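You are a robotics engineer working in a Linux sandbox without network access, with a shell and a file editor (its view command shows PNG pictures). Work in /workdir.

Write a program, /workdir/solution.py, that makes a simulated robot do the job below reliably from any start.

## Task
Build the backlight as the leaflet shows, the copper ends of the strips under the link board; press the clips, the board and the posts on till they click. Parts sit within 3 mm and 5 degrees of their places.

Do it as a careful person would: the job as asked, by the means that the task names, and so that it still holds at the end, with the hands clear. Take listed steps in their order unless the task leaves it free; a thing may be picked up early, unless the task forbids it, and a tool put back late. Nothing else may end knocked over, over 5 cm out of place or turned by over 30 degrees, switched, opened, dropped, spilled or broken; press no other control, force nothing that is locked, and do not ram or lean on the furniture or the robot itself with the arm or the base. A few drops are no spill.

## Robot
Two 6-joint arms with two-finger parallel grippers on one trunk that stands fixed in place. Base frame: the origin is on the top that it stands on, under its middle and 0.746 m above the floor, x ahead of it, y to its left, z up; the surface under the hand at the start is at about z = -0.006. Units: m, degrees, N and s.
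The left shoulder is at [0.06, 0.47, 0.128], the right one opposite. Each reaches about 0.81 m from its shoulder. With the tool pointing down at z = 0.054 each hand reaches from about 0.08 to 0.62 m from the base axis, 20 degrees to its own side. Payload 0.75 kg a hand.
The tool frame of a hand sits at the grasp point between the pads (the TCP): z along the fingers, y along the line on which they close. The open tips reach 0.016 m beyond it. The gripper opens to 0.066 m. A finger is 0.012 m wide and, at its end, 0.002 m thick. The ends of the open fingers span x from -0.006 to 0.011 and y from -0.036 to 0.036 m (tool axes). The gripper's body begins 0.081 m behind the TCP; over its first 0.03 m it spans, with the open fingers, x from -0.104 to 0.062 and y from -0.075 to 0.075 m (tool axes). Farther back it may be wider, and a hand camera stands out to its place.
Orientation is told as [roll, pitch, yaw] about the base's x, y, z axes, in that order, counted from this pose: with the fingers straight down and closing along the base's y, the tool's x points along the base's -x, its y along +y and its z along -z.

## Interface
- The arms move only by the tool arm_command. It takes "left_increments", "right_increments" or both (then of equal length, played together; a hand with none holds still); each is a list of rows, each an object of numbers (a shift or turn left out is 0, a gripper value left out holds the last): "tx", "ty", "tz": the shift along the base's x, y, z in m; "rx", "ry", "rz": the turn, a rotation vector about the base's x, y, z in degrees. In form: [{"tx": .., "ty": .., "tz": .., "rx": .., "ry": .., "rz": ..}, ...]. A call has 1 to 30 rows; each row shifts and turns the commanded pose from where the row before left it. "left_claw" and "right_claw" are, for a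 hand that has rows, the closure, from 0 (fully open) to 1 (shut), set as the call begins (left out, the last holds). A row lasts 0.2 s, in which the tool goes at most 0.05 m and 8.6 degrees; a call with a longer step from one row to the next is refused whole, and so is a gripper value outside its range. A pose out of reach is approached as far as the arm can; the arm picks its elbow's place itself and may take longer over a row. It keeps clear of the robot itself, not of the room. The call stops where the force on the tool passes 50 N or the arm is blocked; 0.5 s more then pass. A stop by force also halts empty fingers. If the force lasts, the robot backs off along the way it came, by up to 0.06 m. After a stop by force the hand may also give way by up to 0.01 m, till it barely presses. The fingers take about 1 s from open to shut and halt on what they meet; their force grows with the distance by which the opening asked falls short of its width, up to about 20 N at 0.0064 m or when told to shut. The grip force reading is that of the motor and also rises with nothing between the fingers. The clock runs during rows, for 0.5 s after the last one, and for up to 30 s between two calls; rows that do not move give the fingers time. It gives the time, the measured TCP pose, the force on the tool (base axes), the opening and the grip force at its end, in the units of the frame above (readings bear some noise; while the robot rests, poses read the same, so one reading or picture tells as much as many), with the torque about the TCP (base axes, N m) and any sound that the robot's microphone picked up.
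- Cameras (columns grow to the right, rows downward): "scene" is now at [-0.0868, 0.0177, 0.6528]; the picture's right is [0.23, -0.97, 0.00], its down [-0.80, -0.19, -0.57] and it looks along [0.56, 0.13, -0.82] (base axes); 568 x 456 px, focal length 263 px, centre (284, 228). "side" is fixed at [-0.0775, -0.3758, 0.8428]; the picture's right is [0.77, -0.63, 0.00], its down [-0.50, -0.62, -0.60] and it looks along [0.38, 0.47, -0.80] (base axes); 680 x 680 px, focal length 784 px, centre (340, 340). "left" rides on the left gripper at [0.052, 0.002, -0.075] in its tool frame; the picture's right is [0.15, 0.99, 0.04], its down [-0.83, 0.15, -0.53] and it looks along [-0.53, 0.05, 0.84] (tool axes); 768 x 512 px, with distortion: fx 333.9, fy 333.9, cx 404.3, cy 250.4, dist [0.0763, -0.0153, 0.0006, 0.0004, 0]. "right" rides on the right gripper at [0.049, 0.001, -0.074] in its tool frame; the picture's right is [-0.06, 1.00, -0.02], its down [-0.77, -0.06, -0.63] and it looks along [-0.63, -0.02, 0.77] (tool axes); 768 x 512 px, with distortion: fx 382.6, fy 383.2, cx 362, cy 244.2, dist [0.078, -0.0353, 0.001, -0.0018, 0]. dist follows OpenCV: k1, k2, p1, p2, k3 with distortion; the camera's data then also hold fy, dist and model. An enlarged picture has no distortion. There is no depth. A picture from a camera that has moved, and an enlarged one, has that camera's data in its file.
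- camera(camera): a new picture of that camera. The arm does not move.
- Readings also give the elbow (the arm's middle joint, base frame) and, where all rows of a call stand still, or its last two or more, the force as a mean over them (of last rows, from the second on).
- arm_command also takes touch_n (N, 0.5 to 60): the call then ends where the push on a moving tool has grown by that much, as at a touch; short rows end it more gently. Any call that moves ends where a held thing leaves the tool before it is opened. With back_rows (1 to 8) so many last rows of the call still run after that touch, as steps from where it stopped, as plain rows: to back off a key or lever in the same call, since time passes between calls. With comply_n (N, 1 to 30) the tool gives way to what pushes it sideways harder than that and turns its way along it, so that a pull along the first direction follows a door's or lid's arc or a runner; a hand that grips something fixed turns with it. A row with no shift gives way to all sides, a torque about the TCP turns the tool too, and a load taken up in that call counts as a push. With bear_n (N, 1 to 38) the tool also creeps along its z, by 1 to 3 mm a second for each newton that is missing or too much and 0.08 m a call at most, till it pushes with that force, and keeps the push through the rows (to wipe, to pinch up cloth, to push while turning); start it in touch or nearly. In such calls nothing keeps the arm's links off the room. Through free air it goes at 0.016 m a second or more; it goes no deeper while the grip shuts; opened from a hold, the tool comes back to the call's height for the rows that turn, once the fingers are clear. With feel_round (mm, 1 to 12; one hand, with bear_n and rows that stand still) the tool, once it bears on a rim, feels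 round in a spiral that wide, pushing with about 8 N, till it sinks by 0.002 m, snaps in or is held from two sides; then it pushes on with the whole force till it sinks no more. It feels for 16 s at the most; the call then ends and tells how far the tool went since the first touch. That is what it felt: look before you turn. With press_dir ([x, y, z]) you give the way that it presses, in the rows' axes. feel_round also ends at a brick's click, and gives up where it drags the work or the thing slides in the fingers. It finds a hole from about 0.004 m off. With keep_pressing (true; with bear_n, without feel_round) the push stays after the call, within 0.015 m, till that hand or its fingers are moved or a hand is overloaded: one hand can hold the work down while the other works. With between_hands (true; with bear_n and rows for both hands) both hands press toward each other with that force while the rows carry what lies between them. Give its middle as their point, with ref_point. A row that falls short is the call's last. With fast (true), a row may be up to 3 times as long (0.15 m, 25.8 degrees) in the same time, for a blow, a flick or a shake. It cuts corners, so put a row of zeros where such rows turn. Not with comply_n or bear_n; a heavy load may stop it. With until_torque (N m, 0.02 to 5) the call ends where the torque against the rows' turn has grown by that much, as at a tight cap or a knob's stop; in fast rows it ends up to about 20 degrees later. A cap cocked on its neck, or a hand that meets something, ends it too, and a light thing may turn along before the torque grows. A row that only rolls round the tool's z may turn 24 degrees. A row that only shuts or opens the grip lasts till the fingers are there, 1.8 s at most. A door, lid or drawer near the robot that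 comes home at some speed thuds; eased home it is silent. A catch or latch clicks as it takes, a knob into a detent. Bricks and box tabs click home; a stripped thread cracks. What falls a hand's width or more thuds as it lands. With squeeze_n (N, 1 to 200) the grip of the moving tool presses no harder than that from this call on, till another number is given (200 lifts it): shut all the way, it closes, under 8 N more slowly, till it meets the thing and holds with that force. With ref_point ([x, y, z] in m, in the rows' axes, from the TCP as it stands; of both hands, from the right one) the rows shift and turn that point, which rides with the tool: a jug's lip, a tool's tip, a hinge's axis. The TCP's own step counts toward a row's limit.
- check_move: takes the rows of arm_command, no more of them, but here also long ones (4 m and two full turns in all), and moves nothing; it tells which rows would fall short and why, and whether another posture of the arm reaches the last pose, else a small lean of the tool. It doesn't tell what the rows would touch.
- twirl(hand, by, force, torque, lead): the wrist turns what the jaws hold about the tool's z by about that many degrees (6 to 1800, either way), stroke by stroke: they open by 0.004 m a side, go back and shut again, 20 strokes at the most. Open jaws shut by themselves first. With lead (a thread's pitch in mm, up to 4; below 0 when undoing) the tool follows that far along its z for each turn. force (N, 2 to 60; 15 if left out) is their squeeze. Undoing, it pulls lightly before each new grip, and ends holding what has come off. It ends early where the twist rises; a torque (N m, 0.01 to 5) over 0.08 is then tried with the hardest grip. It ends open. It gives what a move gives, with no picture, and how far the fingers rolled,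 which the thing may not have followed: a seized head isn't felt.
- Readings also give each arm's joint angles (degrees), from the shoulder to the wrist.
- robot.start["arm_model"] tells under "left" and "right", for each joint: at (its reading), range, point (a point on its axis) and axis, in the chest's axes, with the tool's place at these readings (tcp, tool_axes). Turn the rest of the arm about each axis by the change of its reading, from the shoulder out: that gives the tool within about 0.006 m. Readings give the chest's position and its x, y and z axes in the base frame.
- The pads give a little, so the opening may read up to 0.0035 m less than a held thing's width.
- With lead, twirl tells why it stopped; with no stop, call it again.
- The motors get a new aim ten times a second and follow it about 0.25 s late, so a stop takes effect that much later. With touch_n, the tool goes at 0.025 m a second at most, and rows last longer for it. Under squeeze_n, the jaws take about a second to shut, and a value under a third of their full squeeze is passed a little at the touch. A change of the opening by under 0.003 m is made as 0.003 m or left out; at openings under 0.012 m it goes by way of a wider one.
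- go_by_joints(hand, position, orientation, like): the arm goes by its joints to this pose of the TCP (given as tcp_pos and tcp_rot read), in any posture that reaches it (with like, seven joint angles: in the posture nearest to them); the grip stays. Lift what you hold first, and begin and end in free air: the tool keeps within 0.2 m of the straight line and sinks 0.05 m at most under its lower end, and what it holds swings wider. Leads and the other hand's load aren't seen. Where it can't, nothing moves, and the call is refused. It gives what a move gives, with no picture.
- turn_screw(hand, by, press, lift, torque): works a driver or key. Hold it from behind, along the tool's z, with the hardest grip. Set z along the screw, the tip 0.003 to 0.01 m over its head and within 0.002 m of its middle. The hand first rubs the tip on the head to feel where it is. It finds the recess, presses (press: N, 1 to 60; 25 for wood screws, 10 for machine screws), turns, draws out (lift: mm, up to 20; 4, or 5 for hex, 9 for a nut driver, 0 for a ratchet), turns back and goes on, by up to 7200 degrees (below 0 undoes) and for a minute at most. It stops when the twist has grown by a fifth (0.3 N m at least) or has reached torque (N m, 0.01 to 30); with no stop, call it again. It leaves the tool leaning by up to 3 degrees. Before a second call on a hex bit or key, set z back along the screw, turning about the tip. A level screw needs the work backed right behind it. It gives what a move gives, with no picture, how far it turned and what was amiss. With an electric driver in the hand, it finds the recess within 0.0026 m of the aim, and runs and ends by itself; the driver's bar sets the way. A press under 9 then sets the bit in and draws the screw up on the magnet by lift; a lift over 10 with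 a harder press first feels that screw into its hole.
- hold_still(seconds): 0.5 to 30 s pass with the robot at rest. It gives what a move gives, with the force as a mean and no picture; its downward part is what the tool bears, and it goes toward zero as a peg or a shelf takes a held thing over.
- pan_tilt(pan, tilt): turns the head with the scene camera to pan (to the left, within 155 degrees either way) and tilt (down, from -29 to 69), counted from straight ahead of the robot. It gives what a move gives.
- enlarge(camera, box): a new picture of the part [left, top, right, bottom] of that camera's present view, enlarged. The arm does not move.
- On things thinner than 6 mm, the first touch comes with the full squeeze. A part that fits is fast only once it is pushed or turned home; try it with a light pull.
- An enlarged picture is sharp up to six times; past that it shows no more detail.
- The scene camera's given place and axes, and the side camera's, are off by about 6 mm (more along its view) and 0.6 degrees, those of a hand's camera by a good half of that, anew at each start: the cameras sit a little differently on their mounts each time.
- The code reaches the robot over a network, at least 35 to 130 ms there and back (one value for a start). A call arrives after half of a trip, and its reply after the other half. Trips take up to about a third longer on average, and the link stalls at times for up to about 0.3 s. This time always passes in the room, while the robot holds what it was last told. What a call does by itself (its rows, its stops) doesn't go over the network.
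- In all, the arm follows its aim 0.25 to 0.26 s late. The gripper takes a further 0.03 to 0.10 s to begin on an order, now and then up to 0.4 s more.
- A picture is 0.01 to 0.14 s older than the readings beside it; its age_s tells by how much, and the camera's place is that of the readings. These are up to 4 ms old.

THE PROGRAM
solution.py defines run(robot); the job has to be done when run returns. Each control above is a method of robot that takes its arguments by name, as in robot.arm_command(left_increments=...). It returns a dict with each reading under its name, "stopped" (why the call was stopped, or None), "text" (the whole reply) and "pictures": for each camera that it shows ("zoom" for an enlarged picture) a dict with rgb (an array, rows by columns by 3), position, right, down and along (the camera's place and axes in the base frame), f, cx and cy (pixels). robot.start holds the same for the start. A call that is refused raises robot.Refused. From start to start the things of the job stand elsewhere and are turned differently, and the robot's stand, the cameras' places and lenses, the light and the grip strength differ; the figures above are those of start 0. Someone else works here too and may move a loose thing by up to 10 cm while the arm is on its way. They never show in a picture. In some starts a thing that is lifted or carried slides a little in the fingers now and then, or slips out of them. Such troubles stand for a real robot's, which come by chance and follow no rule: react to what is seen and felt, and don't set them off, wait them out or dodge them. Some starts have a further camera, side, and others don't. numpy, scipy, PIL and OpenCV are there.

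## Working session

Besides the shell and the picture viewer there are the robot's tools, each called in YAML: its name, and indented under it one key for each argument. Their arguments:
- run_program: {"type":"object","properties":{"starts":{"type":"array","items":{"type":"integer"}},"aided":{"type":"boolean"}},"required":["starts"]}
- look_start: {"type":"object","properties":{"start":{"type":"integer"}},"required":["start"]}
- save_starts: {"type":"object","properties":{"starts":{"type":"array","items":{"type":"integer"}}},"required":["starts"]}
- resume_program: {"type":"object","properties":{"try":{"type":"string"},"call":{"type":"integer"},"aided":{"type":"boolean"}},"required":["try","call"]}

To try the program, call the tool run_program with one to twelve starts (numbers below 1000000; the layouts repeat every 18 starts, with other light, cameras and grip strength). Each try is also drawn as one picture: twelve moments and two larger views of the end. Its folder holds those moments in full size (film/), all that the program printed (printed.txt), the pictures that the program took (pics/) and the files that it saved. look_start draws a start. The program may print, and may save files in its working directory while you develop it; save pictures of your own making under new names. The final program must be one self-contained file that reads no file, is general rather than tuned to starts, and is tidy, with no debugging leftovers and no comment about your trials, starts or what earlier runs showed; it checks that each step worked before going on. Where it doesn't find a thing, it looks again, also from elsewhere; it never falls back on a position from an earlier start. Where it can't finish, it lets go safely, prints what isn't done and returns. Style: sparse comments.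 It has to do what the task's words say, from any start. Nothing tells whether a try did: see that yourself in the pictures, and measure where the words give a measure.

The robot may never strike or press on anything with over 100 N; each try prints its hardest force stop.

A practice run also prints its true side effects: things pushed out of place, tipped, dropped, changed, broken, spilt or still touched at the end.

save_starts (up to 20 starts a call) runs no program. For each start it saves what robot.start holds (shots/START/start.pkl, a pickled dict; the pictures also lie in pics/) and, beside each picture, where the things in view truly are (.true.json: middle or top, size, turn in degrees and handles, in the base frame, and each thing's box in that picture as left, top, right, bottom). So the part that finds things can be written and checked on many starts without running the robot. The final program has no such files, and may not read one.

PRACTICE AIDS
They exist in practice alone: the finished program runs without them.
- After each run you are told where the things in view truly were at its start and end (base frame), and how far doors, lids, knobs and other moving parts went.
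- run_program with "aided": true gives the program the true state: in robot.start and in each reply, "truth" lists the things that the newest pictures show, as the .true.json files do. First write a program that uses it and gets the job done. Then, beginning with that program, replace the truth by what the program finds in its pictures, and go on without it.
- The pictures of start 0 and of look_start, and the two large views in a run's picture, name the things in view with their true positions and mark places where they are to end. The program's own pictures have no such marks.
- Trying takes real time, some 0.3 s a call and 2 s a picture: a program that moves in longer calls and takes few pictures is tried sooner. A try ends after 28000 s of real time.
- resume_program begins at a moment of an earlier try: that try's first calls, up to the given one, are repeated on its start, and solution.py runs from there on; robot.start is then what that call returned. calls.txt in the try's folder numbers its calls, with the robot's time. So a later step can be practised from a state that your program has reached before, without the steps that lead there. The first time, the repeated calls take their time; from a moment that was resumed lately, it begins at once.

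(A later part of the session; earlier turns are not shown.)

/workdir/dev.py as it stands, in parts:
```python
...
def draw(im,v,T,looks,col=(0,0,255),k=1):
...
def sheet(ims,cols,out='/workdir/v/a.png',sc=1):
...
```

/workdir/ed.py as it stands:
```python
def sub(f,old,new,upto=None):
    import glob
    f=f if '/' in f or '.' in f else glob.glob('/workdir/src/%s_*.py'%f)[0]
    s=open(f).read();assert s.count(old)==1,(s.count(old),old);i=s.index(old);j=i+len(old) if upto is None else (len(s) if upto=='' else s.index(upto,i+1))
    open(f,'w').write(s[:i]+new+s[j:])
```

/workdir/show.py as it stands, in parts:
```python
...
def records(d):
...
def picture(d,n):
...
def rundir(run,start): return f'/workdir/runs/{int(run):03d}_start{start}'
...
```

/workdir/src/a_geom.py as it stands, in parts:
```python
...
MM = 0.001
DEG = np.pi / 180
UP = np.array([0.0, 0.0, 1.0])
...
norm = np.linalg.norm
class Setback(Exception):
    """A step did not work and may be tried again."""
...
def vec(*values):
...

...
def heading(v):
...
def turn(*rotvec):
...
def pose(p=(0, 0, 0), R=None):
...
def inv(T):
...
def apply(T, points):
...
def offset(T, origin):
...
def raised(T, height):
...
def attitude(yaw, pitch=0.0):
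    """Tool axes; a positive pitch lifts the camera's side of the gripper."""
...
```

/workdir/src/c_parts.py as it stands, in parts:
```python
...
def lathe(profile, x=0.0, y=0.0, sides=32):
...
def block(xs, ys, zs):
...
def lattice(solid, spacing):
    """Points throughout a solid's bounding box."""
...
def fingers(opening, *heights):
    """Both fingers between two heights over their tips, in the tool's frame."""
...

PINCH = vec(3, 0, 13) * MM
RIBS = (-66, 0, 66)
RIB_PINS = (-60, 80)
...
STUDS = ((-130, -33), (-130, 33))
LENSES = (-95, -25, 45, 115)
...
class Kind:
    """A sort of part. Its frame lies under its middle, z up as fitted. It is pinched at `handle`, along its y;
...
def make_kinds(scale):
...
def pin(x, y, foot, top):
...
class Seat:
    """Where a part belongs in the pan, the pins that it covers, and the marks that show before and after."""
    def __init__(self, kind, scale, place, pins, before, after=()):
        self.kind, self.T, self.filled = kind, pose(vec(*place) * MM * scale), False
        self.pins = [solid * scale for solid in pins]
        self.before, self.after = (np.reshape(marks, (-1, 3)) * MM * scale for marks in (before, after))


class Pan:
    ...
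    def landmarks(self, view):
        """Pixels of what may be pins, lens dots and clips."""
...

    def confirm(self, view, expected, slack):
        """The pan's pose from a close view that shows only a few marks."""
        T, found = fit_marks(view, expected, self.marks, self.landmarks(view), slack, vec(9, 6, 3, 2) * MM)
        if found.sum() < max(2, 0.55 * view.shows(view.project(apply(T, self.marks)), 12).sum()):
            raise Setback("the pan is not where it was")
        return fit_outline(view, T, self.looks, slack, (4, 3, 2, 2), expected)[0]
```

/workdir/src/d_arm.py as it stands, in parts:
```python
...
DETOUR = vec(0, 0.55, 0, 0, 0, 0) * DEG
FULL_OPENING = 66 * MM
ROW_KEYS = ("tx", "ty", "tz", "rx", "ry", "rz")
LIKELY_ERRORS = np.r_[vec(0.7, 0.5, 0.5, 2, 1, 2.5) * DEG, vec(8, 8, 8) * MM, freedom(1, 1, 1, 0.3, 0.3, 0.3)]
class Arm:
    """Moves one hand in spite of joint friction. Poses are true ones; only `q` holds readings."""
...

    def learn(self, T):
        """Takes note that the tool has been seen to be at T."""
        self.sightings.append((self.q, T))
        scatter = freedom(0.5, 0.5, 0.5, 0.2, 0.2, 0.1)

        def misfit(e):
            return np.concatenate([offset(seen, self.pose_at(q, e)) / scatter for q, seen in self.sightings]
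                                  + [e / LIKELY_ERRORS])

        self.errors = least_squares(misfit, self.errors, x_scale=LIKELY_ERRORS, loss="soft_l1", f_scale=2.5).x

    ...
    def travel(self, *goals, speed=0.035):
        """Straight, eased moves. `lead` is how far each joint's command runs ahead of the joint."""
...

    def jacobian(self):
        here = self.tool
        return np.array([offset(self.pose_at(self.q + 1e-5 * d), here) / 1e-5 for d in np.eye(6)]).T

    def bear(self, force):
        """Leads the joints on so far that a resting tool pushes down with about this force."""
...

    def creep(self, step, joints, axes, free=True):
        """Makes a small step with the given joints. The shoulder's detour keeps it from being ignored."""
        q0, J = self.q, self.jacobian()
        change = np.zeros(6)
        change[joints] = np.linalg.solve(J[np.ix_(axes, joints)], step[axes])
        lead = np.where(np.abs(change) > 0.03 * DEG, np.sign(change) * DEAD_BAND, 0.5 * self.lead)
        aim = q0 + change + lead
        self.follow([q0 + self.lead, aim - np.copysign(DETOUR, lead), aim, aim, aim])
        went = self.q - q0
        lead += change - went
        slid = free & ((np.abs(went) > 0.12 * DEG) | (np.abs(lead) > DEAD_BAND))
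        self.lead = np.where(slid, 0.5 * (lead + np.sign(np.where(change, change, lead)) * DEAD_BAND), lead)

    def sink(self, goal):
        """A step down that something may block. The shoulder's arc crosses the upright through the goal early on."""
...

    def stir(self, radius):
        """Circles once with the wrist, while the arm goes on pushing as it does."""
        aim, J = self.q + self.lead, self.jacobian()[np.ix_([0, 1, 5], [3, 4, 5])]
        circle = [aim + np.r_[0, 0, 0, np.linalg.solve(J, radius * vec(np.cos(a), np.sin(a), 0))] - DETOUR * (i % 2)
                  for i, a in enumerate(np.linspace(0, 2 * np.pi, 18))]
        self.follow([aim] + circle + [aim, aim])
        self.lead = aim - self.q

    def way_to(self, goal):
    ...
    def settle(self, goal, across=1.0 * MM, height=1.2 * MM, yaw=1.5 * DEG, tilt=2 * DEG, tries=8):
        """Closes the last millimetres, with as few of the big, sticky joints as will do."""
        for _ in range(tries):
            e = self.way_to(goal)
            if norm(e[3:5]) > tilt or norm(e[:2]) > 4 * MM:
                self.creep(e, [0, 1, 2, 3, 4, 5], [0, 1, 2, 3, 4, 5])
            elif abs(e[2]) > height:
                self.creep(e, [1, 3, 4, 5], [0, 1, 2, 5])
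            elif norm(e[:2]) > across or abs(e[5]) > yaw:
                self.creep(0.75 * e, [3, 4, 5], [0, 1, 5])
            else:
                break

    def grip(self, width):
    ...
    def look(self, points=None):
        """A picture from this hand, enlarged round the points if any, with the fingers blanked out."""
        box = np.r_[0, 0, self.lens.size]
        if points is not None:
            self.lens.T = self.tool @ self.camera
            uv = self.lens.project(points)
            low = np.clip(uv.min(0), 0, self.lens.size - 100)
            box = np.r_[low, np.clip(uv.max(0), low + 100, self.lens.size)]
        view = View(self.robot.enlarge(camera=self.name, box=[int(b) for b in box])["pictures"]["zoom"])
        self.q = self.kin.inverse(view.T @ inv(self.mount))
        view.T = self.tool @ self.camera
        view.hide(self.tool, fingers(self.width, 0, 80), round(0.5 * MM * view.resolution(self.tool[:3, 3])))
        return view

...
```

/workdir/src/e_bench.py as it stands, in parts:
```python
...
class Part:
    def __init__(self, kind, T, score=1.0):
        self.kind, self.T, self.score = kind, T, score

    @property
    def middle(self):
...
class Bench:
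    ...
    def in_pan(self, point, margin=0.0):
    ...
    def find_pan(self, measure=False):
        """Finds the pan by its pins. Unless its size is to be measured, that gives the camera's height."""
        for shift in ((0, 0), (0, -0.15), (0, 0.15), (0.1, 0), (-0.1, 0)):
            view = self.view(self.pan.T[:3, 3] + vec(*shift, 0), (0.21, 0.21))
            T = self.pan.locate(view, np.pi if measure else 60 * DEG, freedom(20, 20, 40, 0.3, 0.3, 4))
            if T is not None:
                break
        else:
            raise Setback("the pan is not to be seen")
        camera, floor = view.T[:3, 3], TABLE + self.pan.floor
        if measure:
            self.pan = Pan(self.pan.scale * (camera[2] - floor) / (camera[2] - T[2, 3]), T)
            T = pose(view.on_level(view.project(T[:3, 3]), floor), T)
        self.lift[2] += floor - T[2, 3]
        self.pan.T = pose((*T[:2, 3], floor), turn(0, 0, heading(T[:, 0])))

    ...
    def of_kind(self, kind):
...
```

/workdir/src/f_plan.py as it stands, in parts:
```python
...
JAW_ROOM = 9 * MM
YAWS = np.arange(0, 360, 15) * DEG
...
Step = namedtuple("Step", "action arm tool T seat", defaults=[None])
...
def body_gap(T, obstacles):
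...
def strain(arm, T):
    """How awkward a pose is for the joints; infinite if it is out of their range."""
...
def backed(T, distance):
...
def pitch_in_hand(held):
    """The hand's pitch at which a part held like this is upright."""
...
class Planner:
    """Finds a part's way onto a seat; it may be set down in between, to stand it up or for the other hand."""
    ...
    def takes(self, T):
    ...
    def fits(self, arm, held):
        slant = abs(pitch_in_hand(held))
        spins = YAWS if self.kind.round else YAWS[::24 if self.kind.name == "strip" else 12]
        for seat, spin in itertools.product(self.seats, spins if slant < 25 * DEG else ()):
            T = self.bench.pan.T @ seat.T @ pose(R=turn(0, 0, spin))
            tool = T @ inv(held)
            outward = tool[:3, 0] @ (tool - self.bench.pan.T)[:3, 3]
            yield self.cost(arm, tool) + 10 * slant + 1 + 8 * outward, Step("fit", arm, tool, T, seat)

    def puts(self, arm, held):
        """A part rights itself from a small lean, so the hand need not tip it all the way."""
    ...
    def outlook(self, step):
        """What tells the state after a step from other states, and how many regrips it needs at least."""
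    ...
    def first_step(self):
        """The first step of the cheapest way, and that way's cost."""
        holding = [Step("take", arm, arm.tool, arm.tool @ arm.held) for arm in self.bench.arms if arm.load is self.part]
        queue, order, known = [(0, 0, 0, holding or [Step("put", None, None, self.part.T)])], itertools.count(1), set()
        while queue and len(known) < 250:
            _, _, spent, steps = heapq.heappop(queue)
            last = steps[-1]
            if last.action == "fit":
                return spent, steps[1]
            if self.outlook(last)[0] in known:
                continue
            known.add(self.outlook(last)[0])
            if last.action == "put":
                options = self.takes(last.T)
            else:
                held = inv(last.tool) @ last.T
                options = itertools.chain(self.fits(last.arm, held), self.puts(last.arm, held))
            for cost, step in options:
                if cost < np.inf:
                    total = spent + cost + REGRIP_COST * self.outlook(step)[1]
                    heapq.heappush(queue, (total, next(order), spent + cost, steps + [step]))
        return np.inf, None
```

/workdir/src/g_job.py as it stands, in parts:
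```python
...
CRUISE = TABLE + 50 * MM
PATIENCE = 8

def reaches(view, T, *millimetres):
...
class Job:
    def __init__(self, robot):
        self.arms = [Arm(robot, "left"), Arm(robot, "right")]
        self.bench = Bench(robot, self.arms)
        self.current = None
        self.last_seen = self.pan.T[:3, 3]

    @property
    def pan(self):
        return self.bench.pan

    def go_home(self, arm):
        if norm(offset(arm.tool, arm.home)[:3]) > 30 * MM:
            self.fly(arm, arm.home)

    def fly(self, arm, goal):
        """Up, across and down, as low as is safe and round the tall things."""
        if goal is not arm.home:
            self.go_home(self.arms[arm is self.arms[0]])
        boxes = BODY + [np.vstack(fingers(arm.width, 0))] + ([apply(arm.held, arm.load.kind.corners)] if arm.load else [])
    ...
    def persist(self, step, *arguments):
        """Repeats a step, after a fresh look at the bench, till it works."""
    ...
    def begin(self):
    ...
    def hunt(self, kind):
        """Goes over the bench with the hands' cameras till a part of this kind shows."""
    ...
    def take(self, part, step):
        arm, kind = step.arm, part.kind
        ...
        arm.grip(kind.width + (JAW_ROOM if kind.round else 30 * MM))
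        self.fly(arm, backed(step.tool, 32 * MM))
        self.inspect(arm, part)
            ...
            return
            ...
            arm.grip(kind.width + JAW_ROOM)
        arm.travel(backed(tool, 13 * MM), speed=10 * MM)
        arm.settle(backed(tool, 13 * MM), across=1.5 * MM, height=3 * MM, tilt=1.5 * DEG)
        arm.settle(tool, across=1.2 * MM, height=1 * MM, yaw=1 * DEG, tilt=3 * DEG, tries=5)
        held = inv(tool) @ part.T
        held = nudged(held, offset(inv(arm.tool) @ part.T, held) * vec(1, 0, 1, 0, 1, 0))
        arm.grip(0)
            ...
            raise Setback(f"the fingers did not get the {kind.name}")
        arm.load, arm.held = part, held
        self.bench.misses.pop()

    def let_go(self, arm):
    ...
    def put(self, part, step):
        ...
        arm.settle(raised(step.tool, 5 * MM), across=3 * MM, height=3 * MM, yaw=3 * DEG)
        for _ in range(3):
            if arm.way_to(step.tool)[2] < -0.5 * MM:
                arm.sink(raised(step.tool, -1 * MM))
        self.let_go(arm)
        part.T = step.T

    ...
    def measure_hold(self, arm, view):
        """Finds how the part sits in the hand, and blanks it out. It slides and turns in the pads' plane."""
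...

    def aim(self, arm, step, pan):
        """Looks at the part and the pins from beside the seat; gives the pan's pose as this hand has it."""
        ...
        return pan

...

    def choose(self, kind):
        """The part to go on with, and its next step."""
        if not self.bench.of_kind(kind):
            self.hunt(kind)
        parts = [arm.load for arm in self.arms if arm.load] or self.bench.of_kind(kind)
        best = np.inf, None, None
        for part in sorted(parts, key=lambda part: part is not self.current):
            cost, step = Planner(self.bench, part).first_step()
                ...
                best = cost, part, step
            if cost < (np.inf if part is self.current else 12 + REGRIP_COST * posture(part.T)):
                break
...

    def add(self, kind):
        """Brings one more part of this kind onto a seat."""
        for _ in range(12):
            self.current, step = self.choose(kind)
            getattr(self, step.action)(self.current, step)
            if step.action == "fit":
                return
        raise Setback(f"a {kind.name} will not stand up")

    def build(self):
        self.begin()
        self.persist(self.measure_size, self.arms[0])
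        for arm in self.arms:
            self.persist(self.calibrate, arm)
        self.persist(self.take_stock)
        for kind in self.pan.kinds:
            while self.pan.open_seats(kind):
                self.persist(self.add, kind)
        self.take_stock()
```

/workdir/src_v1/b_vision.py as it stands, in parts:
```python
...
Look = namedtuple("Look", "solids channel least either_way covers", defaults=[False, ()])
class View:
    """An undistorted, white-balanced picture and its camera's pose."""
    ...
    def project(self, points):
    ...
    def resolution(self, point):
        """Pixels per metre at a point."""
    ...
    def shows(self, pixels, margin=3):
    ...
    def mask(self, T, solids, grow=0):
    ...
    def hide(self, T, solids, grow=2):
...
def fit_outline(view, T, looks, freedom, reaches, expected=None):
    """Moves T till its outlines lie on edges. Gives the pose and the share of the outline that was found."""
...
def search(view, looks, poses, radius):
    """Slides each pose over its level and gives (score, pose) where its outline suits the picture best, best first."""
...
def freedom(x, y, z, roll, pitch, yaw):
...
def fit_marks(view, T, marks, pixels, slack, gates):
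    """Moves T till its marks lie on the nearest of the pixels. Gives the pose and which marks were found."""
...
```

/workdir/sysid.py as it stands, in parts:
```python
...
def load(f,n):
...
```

View /workdir/v/b.png

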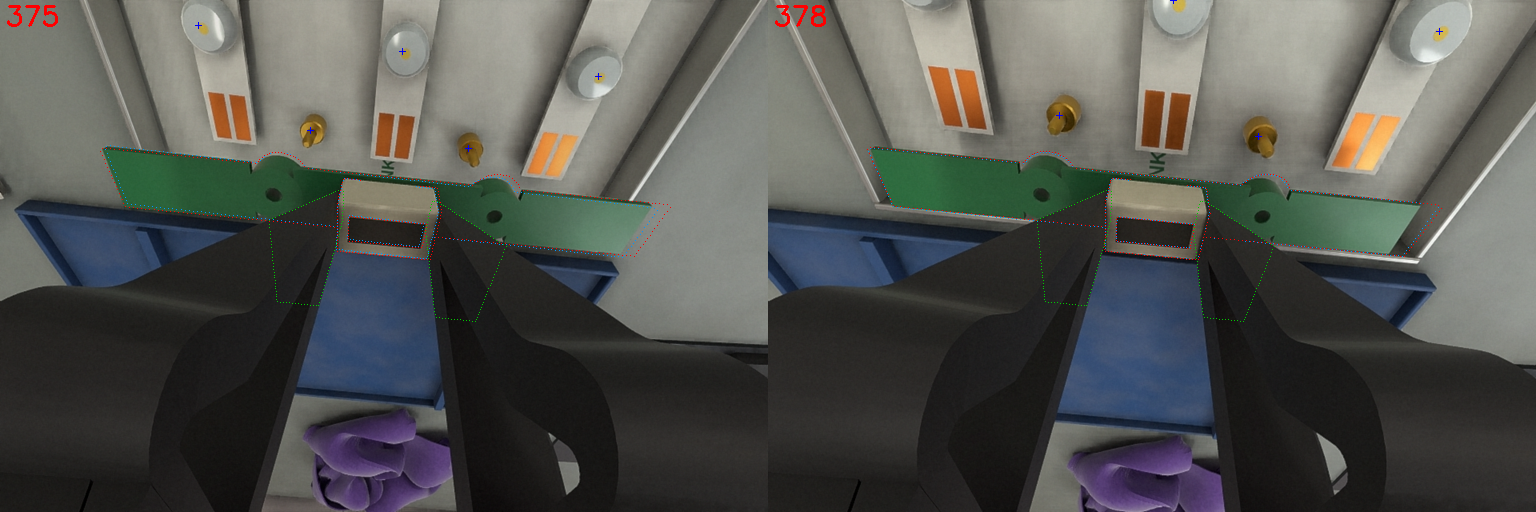

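View /workdir/v/a.png

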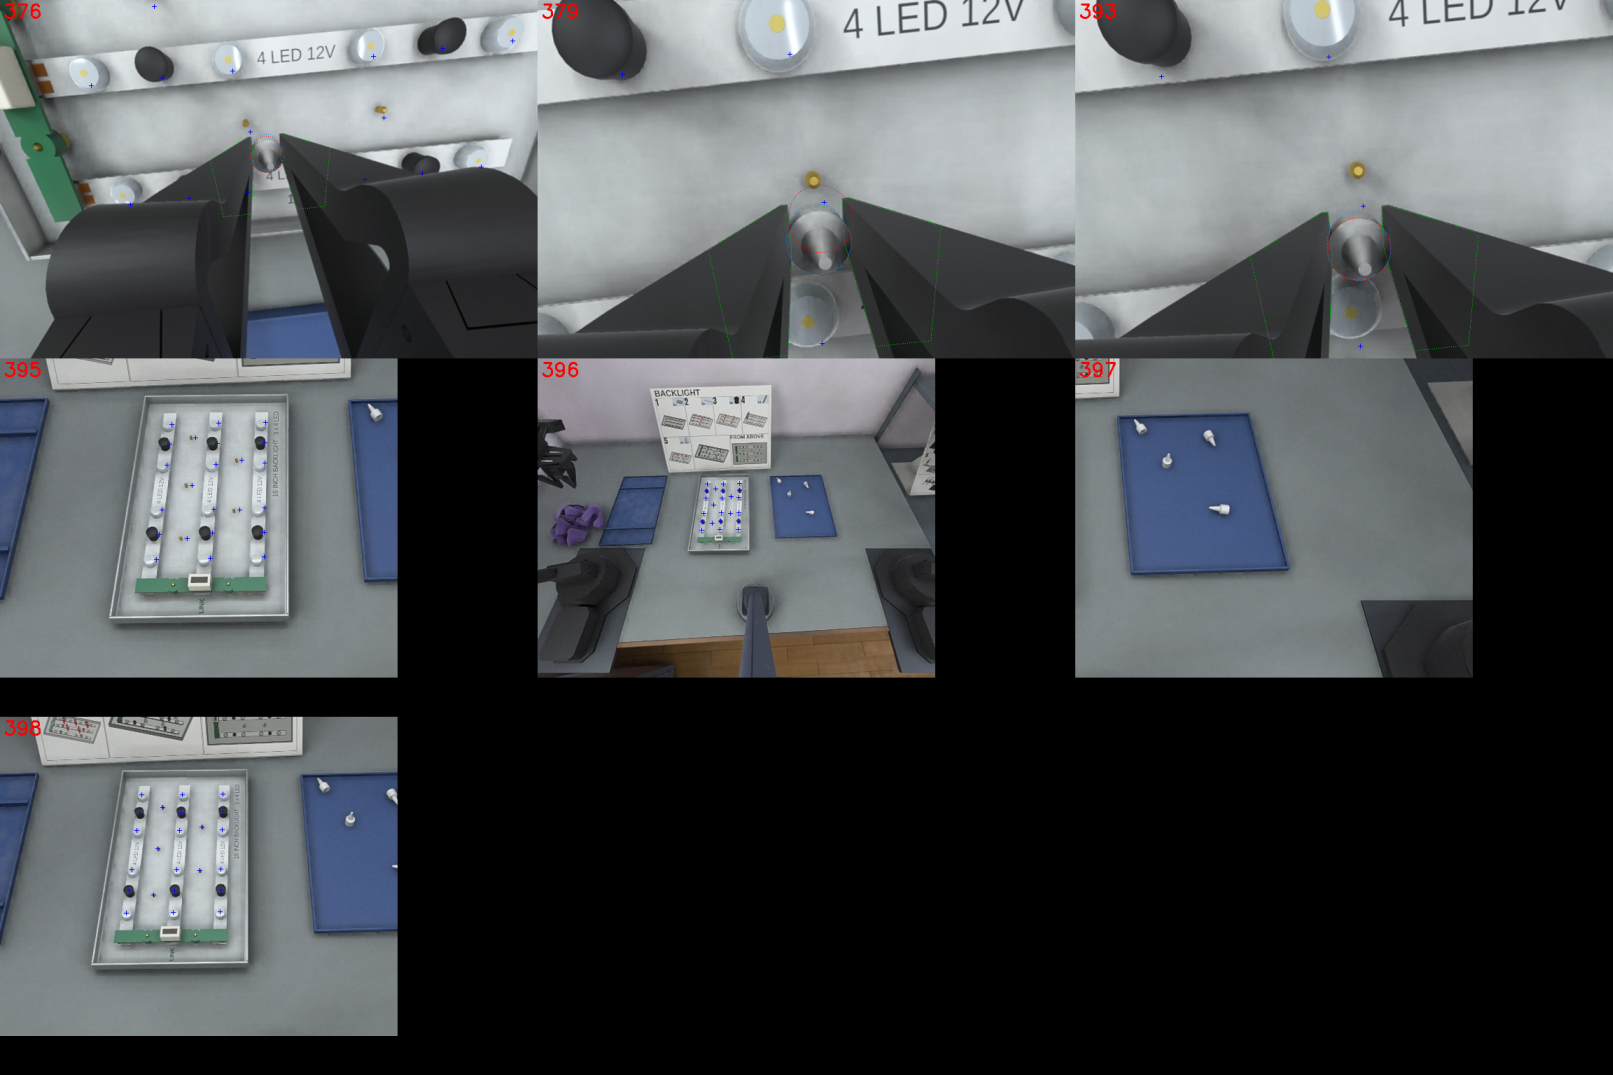

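```bash
cd /workdir && cp -r src src_v2 && cat > /tmp/p.py <<'EOF'
from ed import sub
sub('c','def make_kinds(scale):','''def make_kinds(scale):
    bar = block((-138, 142), (-9, 9), (0, 2))
    lenses = [lathe([(8, 2), (8, 6), (6, 9), (1.4, 10.4)], x) for x in LENSES]
    strip = [Look([bar] + lenses, "white", 0.06, True),
             Look([block((-135.4, -118.3), (y - 2.7, y + 2.7), [2]) for y in (-4, 4)], "copper", 0.08, covers=lenses),
             Look([lathe([(2.45, 2)], x) for x in RIB_PINS], "black", 0.1, covers=lenses),
             Look([lathe([(1.4, 10.4)], x) for x in LENSES], "yellow", 0.1)]
    clip = [Look([lathe([(6.4, 0), (6.4, 10.7)]), lathe([(7.5, 10.7), (7.5, 14.3), (6.9, 14.8)])], "black", 0.08)]
    post = [Look([lathe([(7, 0), (7, 11.4)]), lathe([(4.3, 11.4), (1.2, 28)])], "white", 0.04, True)]
    plate = block((-9, 9), (-78, 78), (7.4, 9))
    connector = block((-7.8, 7.8), (-13, 13), (9, 23))
    contacts = [block((-5, 5), (y - 8, y + 8), (1, 7.4)) for y in RIBS]
    board = [Look([plate] + [lathe([(8.2, 0), (8.2, 9)], 0, y) for _, y in STUDS], "green", 0.05,
                  covers=[connector] + contacts),
             Look([connector] + contacts, "white", 0.08, covers=[plate]),
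             Look([block((-4, 4), (-10, 10), [23])] + [lathe([(2.25, 9)], 0, y) for _, y in STUDS], "black", 0.1,
                  covers=[connector, plate])]
    return [Kind("strip", scale, strip, handle=(10, 0, 0), width=18, stroke=9, crown=(0, 0)),
            Kind("clip", scale, clip, handle=(0, 0, 8), width=15, stroke=7, crown=(0, 14.8)),
            Kind("board", scale, board, handle=(0, 0, 16), width=26, stroke=10.6, crown=(28, 9)),
            Kind("post", scale, post, handle=(0, 0, 7), width=14, stroke=7, crown=(8.6, 11.4))]


''',upto='def pin(')
sub('c','self.floor = 6 * MM','self.floor = 7 * MM')
sub('c','(-6, 20)) * scale','(-7, 19)) * scale')
sub('e','TABLE + 6 * MM)))','TABLE + 7 * MM)))')
sub('e','(12.5 if','(13 if')
sub('c','''    `stroke` is the way from the top of its pins to its seat."""

    def __init__(self, name, scale, looks, handle, width, stroke):''','''    `stroke` is the way from the top of its pins to its seat, `crown` the fingertips' gap and height for pressing."""

    def __init__(self, name, scale, looks, handle, width, stroke, crown):''')
sub('c','''self.handle, self.width, self.stroke = (size * MM * scale for size in (vec(*handle), width, stroke))''','''self.handle, self.width, self.stroke, self.crown = (np.multiply(size, MM * scale)
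                                                            for size in (handle, width, stroke, crown))''')
EOF
python3 -c "exec(open('/tmp/p.py').read())"
cat > t12.py <<'EOF'
from show import *
ims=[]
def roots(w): return [np.vstack([block((-16,13),s*(w/MM/2+vec(3,13)),[-9]),block((-20,24),s*(w/MM/2+vec(6,50)),[-39]),block((-20,34),s*(w/MM/2+vec(6,50)),[-70])]) for s in(1,-1)]
for s in (1,2,3,4,5,7):
    d=rundir(11,s);R=[r for r in records(d) if r['what']=='look']
    for arm in('left','right'):
        L=[r for r in R if r['arm']==arm and r['where'][-1] in('fit','sight')]
        r=L[-1];p=picture(d,r['n']);im=p['rgb'][...,::-1].copy();v=View(p,r['cam'])
        im=np.uint8(255*(im/255)**.6)
        draw(im,v,r['tool'],[Look(fingers(r['w'],0,80)+roots(r['w']),'dark',0)],(0,255,0))
        m=v.mask(r['tool'],fingers(r['w'],0,80)+roots(r['w']));im[m>0,1]+=30
        ims.append(im)
sheet(ims,4,sc=.55)
EOF
python3 t12.py
```

```text
(no output)
```

View /workdir/v/a.png

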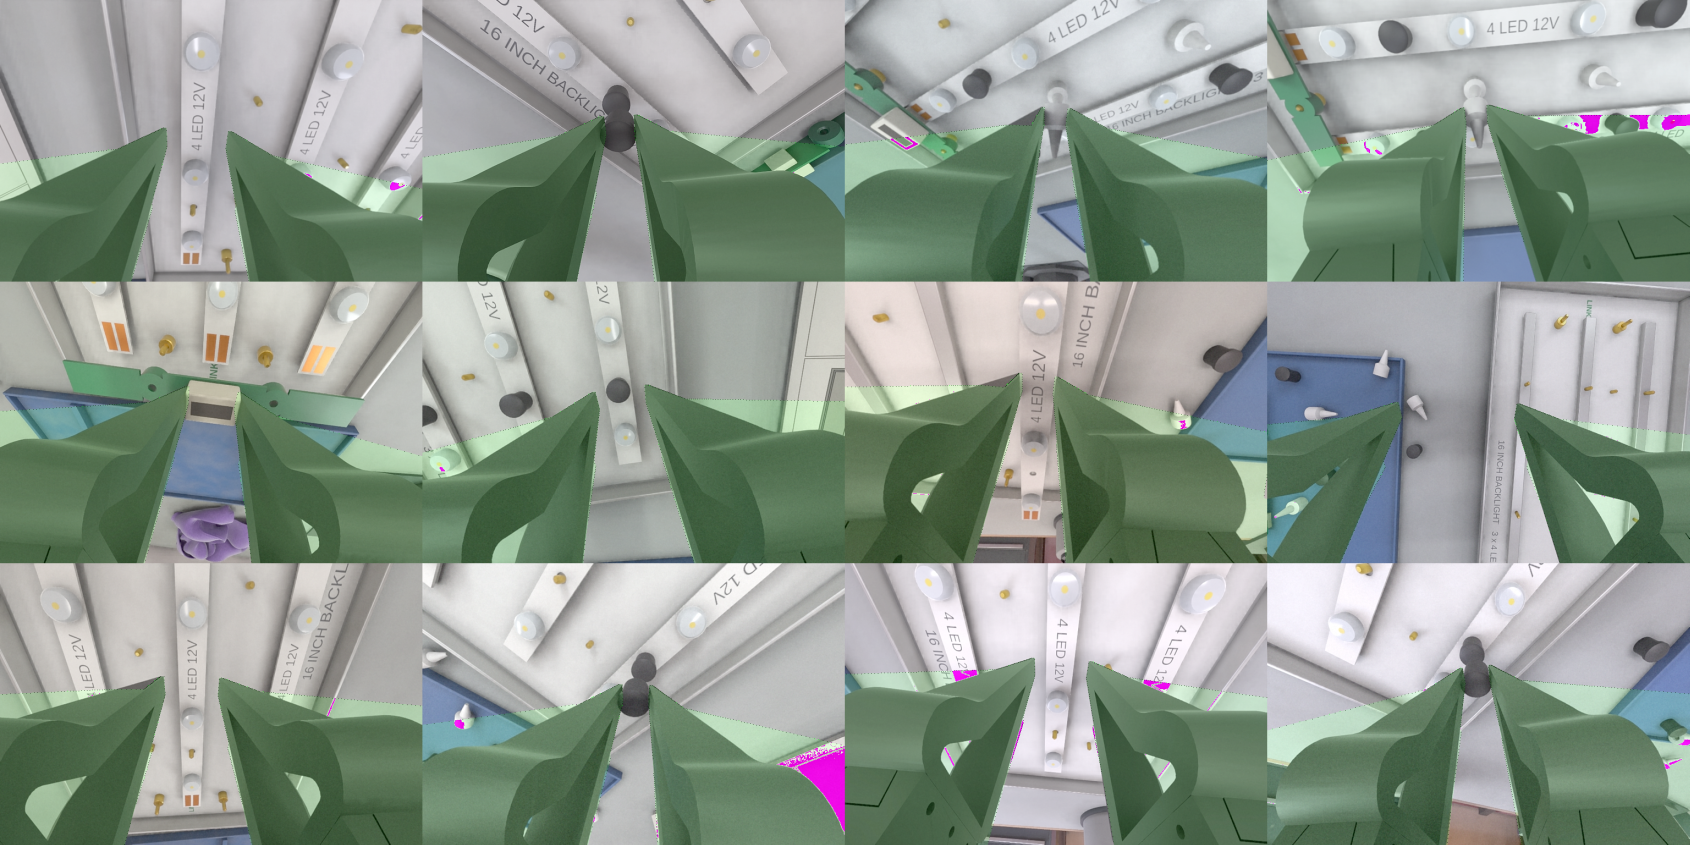

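```bash
cd /workdir && cat > t12.py <<'EOF'
from show import *
ims=[]
def roots(w): return [np.vstack([block((-20,17),s*(w/MM/2+vec(8,62)),[-39]),block((-20,34),s*(w/MM/2+vec(8,62)),[-70])]) for s in(1,-1)]
for s in (1,2,3,4,5,7):
    d=rundir(11,s);R=[r for r in records(d) if r['what']=='look']
    for arm in('left','right'):
        L=[r for r in R if r['arm']==arm and r['where'][-1] in('fit','sight')]
        r=L[-1];p=picture(d,r['n']);im=p['rgb'][...,::-1].copy();v=View(p,r['cam'])
        im=np.uint8(220*(im/255)**.6)
        m=v.mask(r['tool'],fingers(r['w'],0,80)+roots(r['w']));im[m>0,1]+=30
        ims.append(im)
sheet(ims,4,sc=.5)
EOF
python3 t12.py; grep -n "crown" src/c_parts.py | head -3
```

```text
46:    `stroke` is the way from the top of its pins to its seat, `crown` the fingertips' gap and height for pressing."""
48:    def __init__(self, name, scale, looks, handle, width, stroke, crown):
54:        self.handle, self.width, self.stroke, self.crown = (np.multiply(size, MM * scale)
```

View /workdir/v/a.png

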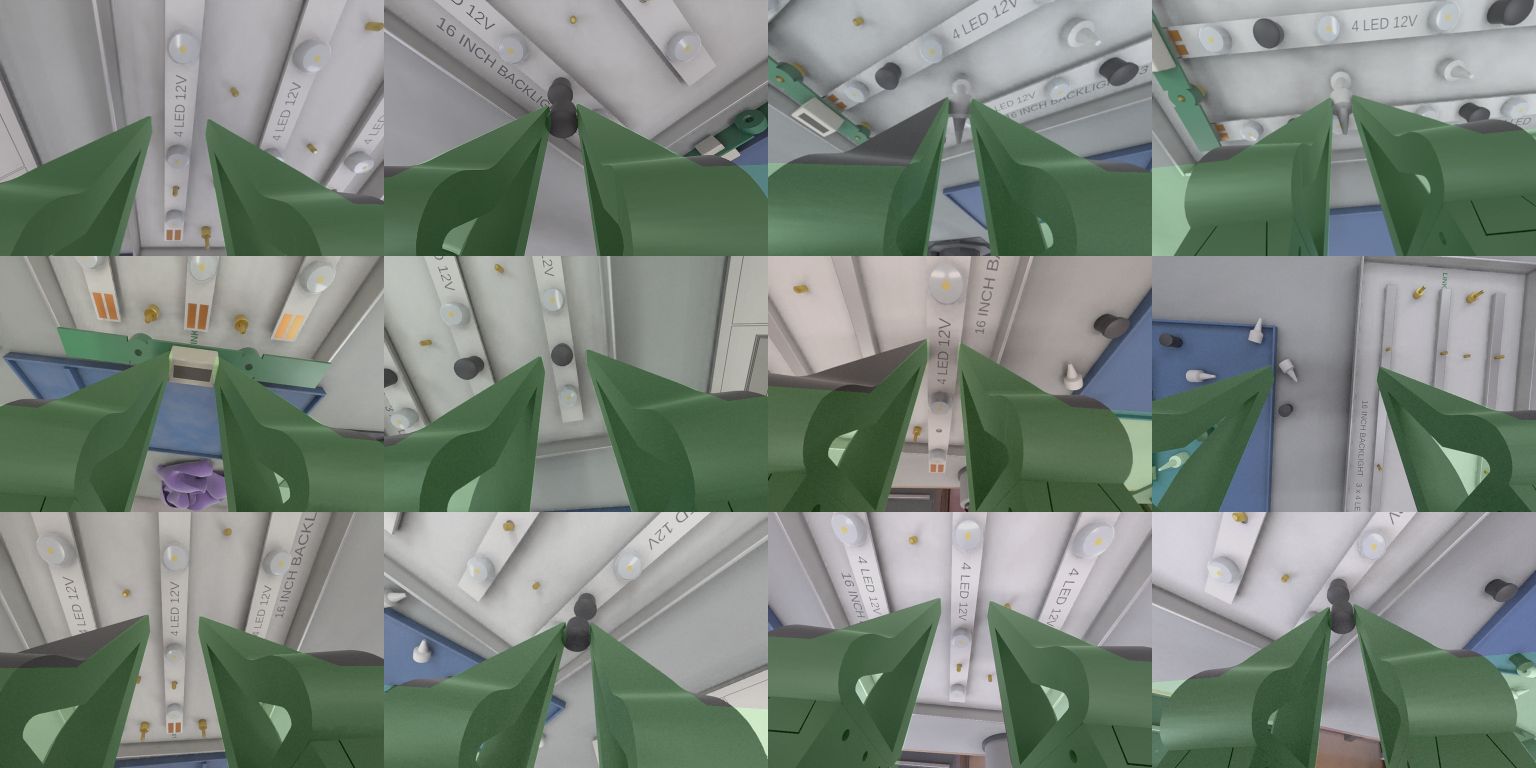

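```bash
cd /workdir && cat > /tmp/p.py <<'EOF'
from ed import sub
sub('c','PINCH = vec(3, 0, 13) * MM','''def gripper(opening):
    """As much of it as the hand's own camera sees."""
    roots = [block((-20, 19.5), side * (opening / MM / 2 + vec(8, 62)), (-39, -70)) for side in (1, -1)]
    return fingers(opening, 0, 55, 80) + roots


PINCH = vec(3, 0, 13) * MM''')
sub('c','''        self.kind, self.T, self.filled = kind, pose(vec(*place) * MM * scale), False
''','''        self.kind, self.T = kind, pose(vec(*place) * MM * scale)
        self.filled = self.home = False
        self.failures = 0
''')
sub('c','''    @property
    def looks(self):
        fitted''','''    def guides(self, seat):
        """The seats of the pins that a part goes onto; a strip shares them with its clips."""
        return [seat] if seat.pins else [other for other in self.seats[3:9] if other.T[1, 3] == seat.T[1, 3]]

    def is_bare(self, view, T, seat):
        """Whether nothing but the hand hides the seat's pins."""
        inside = (view.mask(T, self.pins(seat).solids) > 0) & (view.hidden == 0)
        return not inside.any() or (view.yellow[inside] > 0.15).mean() > 0.45

    @property
    def looks(self):
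        fitted''')
sub('c','    def confirm(self','''    def confirm(self, view, expected, slack, least):
        """The pan's pose from a close view that shows only a few marks."""
        T, found = fit_marks(view, expected, self.marks, self.landmarks(view), slack, vec(9, 6, 3, 2) * MM)
        shown = view.shows(view.project(apply(T, self.marks)), 12).sum()
        if found.sum() < max(min(least, shown), 0.55 * (shown - 1)):
            raise Setback("the pan is not where it was")
        return fit_outline(view, T, self.looks, slack, (4, 3, 2, 2), expected)[0]

    def move(self, T, level):
        self.T = pose((*T[:2, 3], level), turn(0, 0, heading(T[:, 0])))
''',upto='')
sub('e','self.pan.T = pose((*T[:2, 3], floor), turn(0, 0, heading(T[:, 0])))','self.pan.move(T, floor)')
sub('e','''        self.kind, self.T, self.score = kind, T, score
''','''        self.kind, self.T, self.score = kind, T, score
        self.fumbles = 0
''')
sub('d','view.hide(self.tool, fingers(self.width, 0, 80), round','view.hide(self.tool, gripper(self.width), round')
sub('d','FULL_OPENING = 66 * MM','FULL_OPENING = 66 * MM\nTOUCH_FORCE = 6.5')
sub('d','''    def learn(self, T):''','''    @property
    def touches(self):
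        return self.force[2] > TOUCH_FORCE

    def learn(self, T):''')
sub('d','slid = free & (','slid = (free and not self.touches) & (')
sub('d','''with as few of the big, sticky joints as will do."""
        for _ in range(tries):
            e = self.way_to(goal)
''','''with as few of the big, sticky joints as will do. A touch ends it."""
        for _ in range(tries):
            e = self.way_to(goal)
            if self.touches and e[2] < 0:
                break
''')
sub('d','''    def jacobian(self):''','''    def descend(self, goal):
        """Across first, then down."""
        over = raised(goal, max(0, -self.way_to(goal)[2]))
        self.travel(over, goal, speed=15 * MM)

    def jacobian(self):''')
sub('d','''    def creep(self''','''    def push(self, most):
        """Bears down harder and harder, till something clicks or gives way."""
        self.bear(3)
        start = self.tool
        for force in range(8, most, 5):
            if self.clicks or self.force[2] > 43 or norm(self.way_to(start)[:3]) > 2.5 * MM:
                break
            self.bear(force)
        self.bear(0)

    def creep(self''')
sub('d','''    def stir(self, radius):''','''    def land(self, goal):
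        """Sinks till it is there or blocked, and gives the height that is left."""
        height = -self.way_to(goal)[2]
        for _ in range(6):
            self.sink(raised(goal, -1.5 * MM))
            height, before = -self.way_to(goal)[2], height
            if height < 1.5 * MM or self.touches or before - height < 1 * MM:
                break
        return height

    def stir(self, radius):''')
sub('f','''10 * slant + 1 + 8 * outward, Step("fit", arm, tool, T, seat)
''','''10 * slant + 1 + 8 * outward + 2 * seat.failures, Step("fit", arm, tool, T, seat)

    def presses(self):
        """A leaning hand presses with the lower edge of its fingertips."""
        crown = apply(self.part.T, self.kind.crown[1] * UP)
        for arm, yaw, pitch in itertools.product(self.bench.arms, YAWS, (0, 15, -15, 25, -25)):
            R = attitude(yaw, pitch * DEG)
            tool = pose(crown - R @ vec(3 - 5 * np.sign(pitch), 0, 16) * MM, R)
            way = norm(offset(tool, arm.tool) / freedom(100, 100, 100, 90, 90, 90))
            yield self.cost(arm, tool) + abs(pitch) / 3 + way, Step("press", arm, tool, self.part.T)
''')
sub('f','''            known.add(self.outlook(last)[0])
            if last.action == "put":
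                options = self.takes(last.T)
            else:
                held = inv(last.tool) @ last.T
                options = itertools.chain(self.fits(last.arm, held), self.puts(last.arm, held))
''','''            known.add(self.outlook(last)[0])
            if last.action == "put":
                options = self.takes(last.T)
            elif steps is holding and self.part.fumbles > 1:
                known.clear()
                options = self.puts(last.arm, last.arm.held)
            else:
                held = inv(last.tool) @ last.T
                options = itertools.chain(self.fits(last.arm, held), self.puts(last.arm, held))
''')
sub('g','''        self.fly(arm, backed(step.tool, 32 * MM))''','''        self.fly(arm, backed(step.tool, HOVER))''')
sub('g','PATIENCE = 8','HOVER = 36 * MM\nPATIENCE = 8')
sub('g','''        arm.travel(backed(tool, 13 * MM), speed=10 * MM)''','''        arm.travel(backed(tool, HOVER), backed(tool, 13 * MM), speed=10 * MM)''')
sub('g','''        held = inv(tool) @ part.T
''','''        if norm(arm.way_to(tool)[:3]) > 3.5 * MM:
            arm.travel(backed(arm.tool, 25 * MM), speed=10 * MM)
            raise Setback(f"the fingers cannot get at the {kind.name}")
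        held = inv(tool) @ part.T
''')
sub('g','arm.load, arm.held = part, held','arm.load, arm.held, part.fumbles = part, held, 0')
sub('g','''        for _ in range(3):
            if arm.way_to(step.tool)[2] < -0.5 * MM:
                arm.sink(raised(step.tool, -1 * MM))
''','''        arm.land(raised(step.tool, -0.7 * MM))
''')
sub('g','    def aim(self, arm, step, pan):','''    def vantage(self, arm, seat, T, span):
        """A pose beside T, by up to `span` mm more than the least, that shows the seat's pins and other marks."""
        lens, pan = arm.lens, self.pan
        lens.T = arm.camera
        held = [apply(arm.held, solid) for solid in arm.load.kind.solids] if arm.load else []
        lens.hidden = lens.mask(np.eye(4), gripper(arm.width) + held, 7)
        pins = np.vstack([guide.before for guide in pan.guides(seat)])

        def merit(P):
            own, marks = (lens.shows(lens.project(apply(inv(P) @ pan.T, points)), 25).sum() for points in (pins, pan.marks))
            return (2 * own + min(marks, 2 + span / 12) - 30 * norm(offset(P, T)) - 0.2 * min(strain(arm, P), 50)
                    + min(body_gap(P, self.bench.furniture) / MM - 15, 0))

        shifts = lattice(block((-11 - span, -11 + span), (-span, span), [0]), max(span / 3, 1))
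        return max((pose(T[:3, 3] + turn(0, 0, heading(T[:, 0])) @ shift, T) for shift in shifts), key=merit)

    def approach(self, arm, seat, T):
        """Looks at a seat from above. Gives the view and the pan's pose as this hand has it."""
        self.fly(arm, self.vantage(arm, seat, T, 48))
        view = arm.look()
        if arm.load:
            self.measure_hold(arm, view)
        pan = self.pan.confirm(view, self.pan.T, freedom(4, 4, 2, 0.4, 0.4, 1), 3)
        self.pan.move(pan, self.pan.T[2, 3])
        return view, pan

    def aim(self, arm, seat, pan, place):
        """Looks at the part and the pins from close by, and corrects the pan's pose."""
        kind = seat.kind
        hover = self.vantage(arm, seat, raised(pan @ place @ inv(arm.held), kind.stroke + 8 * MM), 0 if kind.round else 15)
        arm.descend(hover)
        arm.settle(hover, across=2 * MM, height=2 * MM, tilt=1 * DEG)
        view = arm.look((pan @ place)[:3, 3] + block((-30, 30), (-30, 30), (0, 30)) if kind.round else None)
        self.measure_hold(arm, view)
        if not kind.round:
            pan = self.pan.confirm(view, pan, freedom(2, 2, 0.7, 0.2, 0.2, 0.3), 1)
        if seat.pins:
            pan, share = fit_outline(view, pan, [self.pan.pins(seat)], freedom(3, 3, 0.3, 0.01, 0.01, 0.01),
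                                     reaches(view, pan @ place, 3, 2, 1, 0.6, 0.6))
            if share < 0.4:
                raise Setback("a pin is not where it was")
        return pan

    def engage(self, arm, seated, kind):
        """Lowers the part over its pins, circling ever wider while it rests on them. Tells whether it went on."""
        over = raised(seated, kind.stroke + 2 * MM)
        arm.settle(raised(over, 3 * MM), across=2 * MM, height=2.5 * MM, tilt=1.5 * DEG)
        arm.settle(over, across=0.6 * MM, yaw=(2 if kind.round else 0.2) * DEG)
        for radius in (1 * MM, 2 * MM):
            if arm.land(seated) < 2.5 * MM:
                return True
            arm.stir(radius)
        return arm.land(seated) < 3.8 * MM

    def is_seated(self, view, seat, pan):
        kind, T = seat.kind, pan @ seat.T
        if any(self.pan.is_bare(view, pan, guide) == (guide is seat) for guide in self.pan.guides(seat)):
            return False
        _, found = search(view, kind.looks, [T], 3 * MM)[0]
        found, share = fit_outline(view, found, kind.looks, freedom(2, 2, 0.5, 0.5, 0.5, 1), reaches(view, T, 1.5, 1, 0.6), T)
        return share > 0.4 and norm(apply(found, kind.corners) - apply(T, kind.corners), axis=1).max() < 3 * MM

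    def fit(self, part, step):
        arm, kind, seat, place = step.arm, part.kind, step.seat, inv(self.pan.T) @ step.T
        view, pan = self.approach(arm, seat, raised(step.tool, CRUISE - step.T[2, 3]))
        seat.failures += 1
        if seat.pins and not self.pan.is_bare(view, pan, seat):
            seat.filled = self.is_seated(view, seat, pan)
            raise Setback(f"something covers the pins for a {kind.name}")
        arm.clicks = 0
        for _ in range(2):
            pan = self.aim(arm, seat, pan, place)
            if self.engage(arm, pan @ place @ inv(arm.held), kind):
                break
            arm.travel(raised(arm.tool, 9 * MM), speed=10 * MM)
        else:
            part.fumbles += 1
            raise Setback(f"the {kind.name} does not go onto its pins")
        arm.push(24 if seat.pins else 0)
        seat.filled, seat.home = True, arm.clicks > 0
        self.bench.loose.remove(part)
        self.let_go(arm)

    def secure(self, seat):
        """Makes sure that a part sits on its pins, and presses it with the fingertips if it has yet to click."""
        kind = seat.kind
        cost, step = min(Planner(self.bench, Part(kind, self.pan.T @ seat.T)).presses(), key=lambda option: option[0])
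        if cost == np.inf:
            raise Setback(f"no hand can press the {kind.name}")
        arm, place = step.arm, inv(self.pan.T) @ step.tool
        arm.grip(kind.width + 30 * MM)
        view, pan = self.approach(arm, seat, raised(step.tool, CRUISE + 18 * MM - step.tool[2, 3]))
        seat.filled = self.is_seated(view, seat, pan)
        if not seat.filled:
            raise Setback(f"the {kind.name} does not sit on its pins")
        arm.clicks = 0
        if seat.pins:
            arm.grip(kind.crown[0] + JAW_ROOM)
            arm.descend(raised(pan @ place, 9 * MM))
            arm.settle(raised(pan @ place, 4.5 * MM), across=0.7 * MM, yaw=4 * DEG, tilt=1.5 * DEG)
            arm.grip(kind.crown[0])
            if arm.land(pan @ place) < 4 * MM:
                arm.push(45)
        seat.home = arm.clicks > 0 or not seat.pins
        if seat.pins:
            self.let_go(arm)
        if not seat.home:
            raise Setback(f"the {kind.name} does not click")

''',upto='    def choose(')
sub('g','key=lambda part: part is not self.current):','key=lambda part: not urgent(part)):')
sub('g','if cost < (np.inf if part is self.current else','if cost < (np.inf if urgent(part) else')
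sub('g','''        if not self.bench.of_kind(kind):
            self.hunt(kind)''','''        def urgent(part):
            return part is self.current or self.bench.in_pan(part.middle)

        if not self.bench.of_kind(kind):
            self.hunt(kind)''')
sub('g','    def add(self, kind):','''    def add(self, kind):
        """Brings one more part of this kind home."""
        wanting = self.pan.wanting(kind)
        for _ in range(14):
            waiting = [seat for seat in wanting if seat.filled]
            if waiting and not any(arm.load for arm in self.arms):
                self.secure(waiting[0])
            else:
                self.current, step = self.choose(kind)
                getattr(self, step.action)(self.current, step)
            if self.pan.wanting(kind) != wanting:
                return
        raise Setback(f"a {kind.name} will not stand up")

    def build(self):
        self.begin()
        self.persist(self.measure_size, self.arms[0])
        for arm in self.arms:
            self.persist(self.calibrate, arm)
        self.persist(self.take_stock)
        for kind in self.pan.kinds:
            while self.pan.wanting(kind):
                self.persist(self.add, kind)

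    def withdraw(self, arm):
        """Sets down what the hand holds and takes it clear."""
        if arm.load:
            _, step = min(Planner(self.bench, arm.load).puts(arm, arm.held), key=lambda option: option[0], default=(0, None))
            if step is None:
                raise Setback(f"there is no room to set the {arm.load.kind.name} down")
            self.put(arm.load, step)
        self.go_home(arm)


def run(robot):
    job = Job(robot)
    try:
        job.build()
    except (Setback, robot.Refused) as trouble:
        missing = [f"{len(job.pan.wanting(kind))} x {kind.name}" for kind in job.pan.kinds if job.pan.wanting(kind)]
        print(f"Not fitted: {', '.join(missing)}, because {trouble}.")
    for arm in job.arms:
        try:
            job.persist(job.withdraw, arm)
        except (Setback, robot.Refused) as trouble:
            print(f"The {arm.name} hand is not clear, because {trouble}.")
''',upto='')
sub('c','''    @property
    def marks(self):''','''    def wanting(self, kind):
        return [seat for seat in self.seats if seat.kind is kind and not seat.home]

    @property
    def marks(self):''')
EOF
python3 -c "exec(open('/tmp/p.py').read())"
cat > t13.py <<'EOF'
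# offline: measure_hold / is_seated on logged views
from show import *
import g_job
run=int(sys.argv[1]);ims=[]
class A: pass
for s in sys.argv[3:]:
    d=rundir(run,s);R=records(d)
    for r in R:
        if r['what']=='look' and r['kind']==sys.argv[2] and r['where'][-1] in('fit','aim','approach'):
            p=picture(d,r['n']);v=View(p,r['cam']);v.hide(r['tool'],gripper(r['w']),round(.5*MM*v.resolution(r['tool'][:3,3])))
            k=[k for k in make_kinds(r['scale']) if k.name==r['kind']][0]
            a=A();a.camera=inv(r['tool'])@r['cam'];a.load=Part(k,None);a.width=r['w']
            if r['where'][-1]!='aim': H=r['held']
            a.held=H
            Job.measure_hold(None,a,v)
            e=offset(a.held@pose(k.handle),H@pose(k.handle))
            print(s,r['n'],r['where'][-1],'pitch %.0f'%(pitch_in_hand(H)/DEG),e[:3]/MM,e[3:]/DEG,'' if a.held is not H else 'REJ')
            im=p['rgb'][...,::-1].copy();draw(im,v,r['tool']@H,k.looks,(255,150,0));draw(im,v,r['tool']@a.held,k.looks)
            if k.round:
                c=v.project(apply(r['tool']@H,k.handle)).astype(int);h=int(22*MM*v.resolution(r['tool'][:3,3]))
                im=cv2.resize(cv2.getRectSubPix(im,(2*h,2*h),tuple(map(float,c))),(300,300))
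            cv2.putText(im,'%s/%d'%(s,r['n']),(5,20),0,.6,(0,0,255),2);ims.append(im)
            if sum(1 for _ in ims)>60: break
sheet(ims[:24] if k.round else ims[:6],6 if k.round else 2)
EOF
python3 t13.py 11 post 2
```

```text
2 376 fit pitch 17 [ -0.8  -0.1  -0.2] [ -0.0  -0.4  -0.0] 
2 379 aim pitch 17 [  0.0   0.0   0.0] [  0.0   0.0   0.0] REJ
2 393 aim pitch 17 [ -1.0  -0.1   0.0] [ -0.1  -1.0  -0.0] 
2 401 fit pitch 24 [  0.4  -0.1  -0.1] [ -0.0   0.9  -0.0] 
2 404 aim pitch 24 [  1.2  -0.2  -1.1] [ -0.1   5.7  -0.0] 
2 480 fit pitch -16 [  0.1  -0.0   0.5] [ -0.2   0.3   0.0] 
2 483 aim pitch -16 [ -0.3   0.1   1.2] [ -0.1   1.6   0.0] 
2 521 fit pitch 0 [  0.3   0.1   0.4] [  0.1   0.3   0.0] 
2 523 aim pitch 0 [  0.1   0.1   0.8] [  0.2   0.3  -0.0] 
2 554 fit pitch 15 [  3.7   0.4   1.6] [  0.0  -1.9   0.0] 
2 564 aim pitch 15 [  0.0   0.0   0.0] [  0.0   0.0   0.0] REJ
2 572 fit pitch 16 [ -0.4  -0.1  -0.2] [  0.0  -0.2   0.0] 
2 578 aim pitch 16 [ -0.7  -0.3  -1.4] [  0.3   5.9   0.1] 
2 586 fit pitch 13 [  0.0   0.0   0.0] [  0.0   0.0   0.0] REJ
2 595 aim pitch 13 [ -0.2   0.0  -0.7] [  0.2   3.8   0.0] 
2 603 fit pitch 8 [  0.0   0.0   0.0] [  0.0   0.0   0.0] REJ
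2 613 aim pitch 8 [  0.0   0.0   0.0] [  0.0   0.0   0.0] REJ
2 677 fit pitch 1 [  0.8   0.0   0.2] [  0.1   0.8   0.0] 
2 687 aim pitch 1 [ -0.0   0.2   0.2] [  0.1  -0.1  -0.0] 
2 695 fit pitch -0 [  0.4  -0.2  -0.1] [ -0.0   1.4   0.0] 
2 705 aim pitch -0 [ -0.1  -0.3  -0.9] [ -0.1   3.5   0.0] 
2 713 fit pitch -4 [  0.9  -0.4  -0.1] [ -0.1   1.7   0.0] 
2 716 aim pitch -4 [  1.3  -0.3  -0.7] [ -0.2   3.2   0.0] 
```

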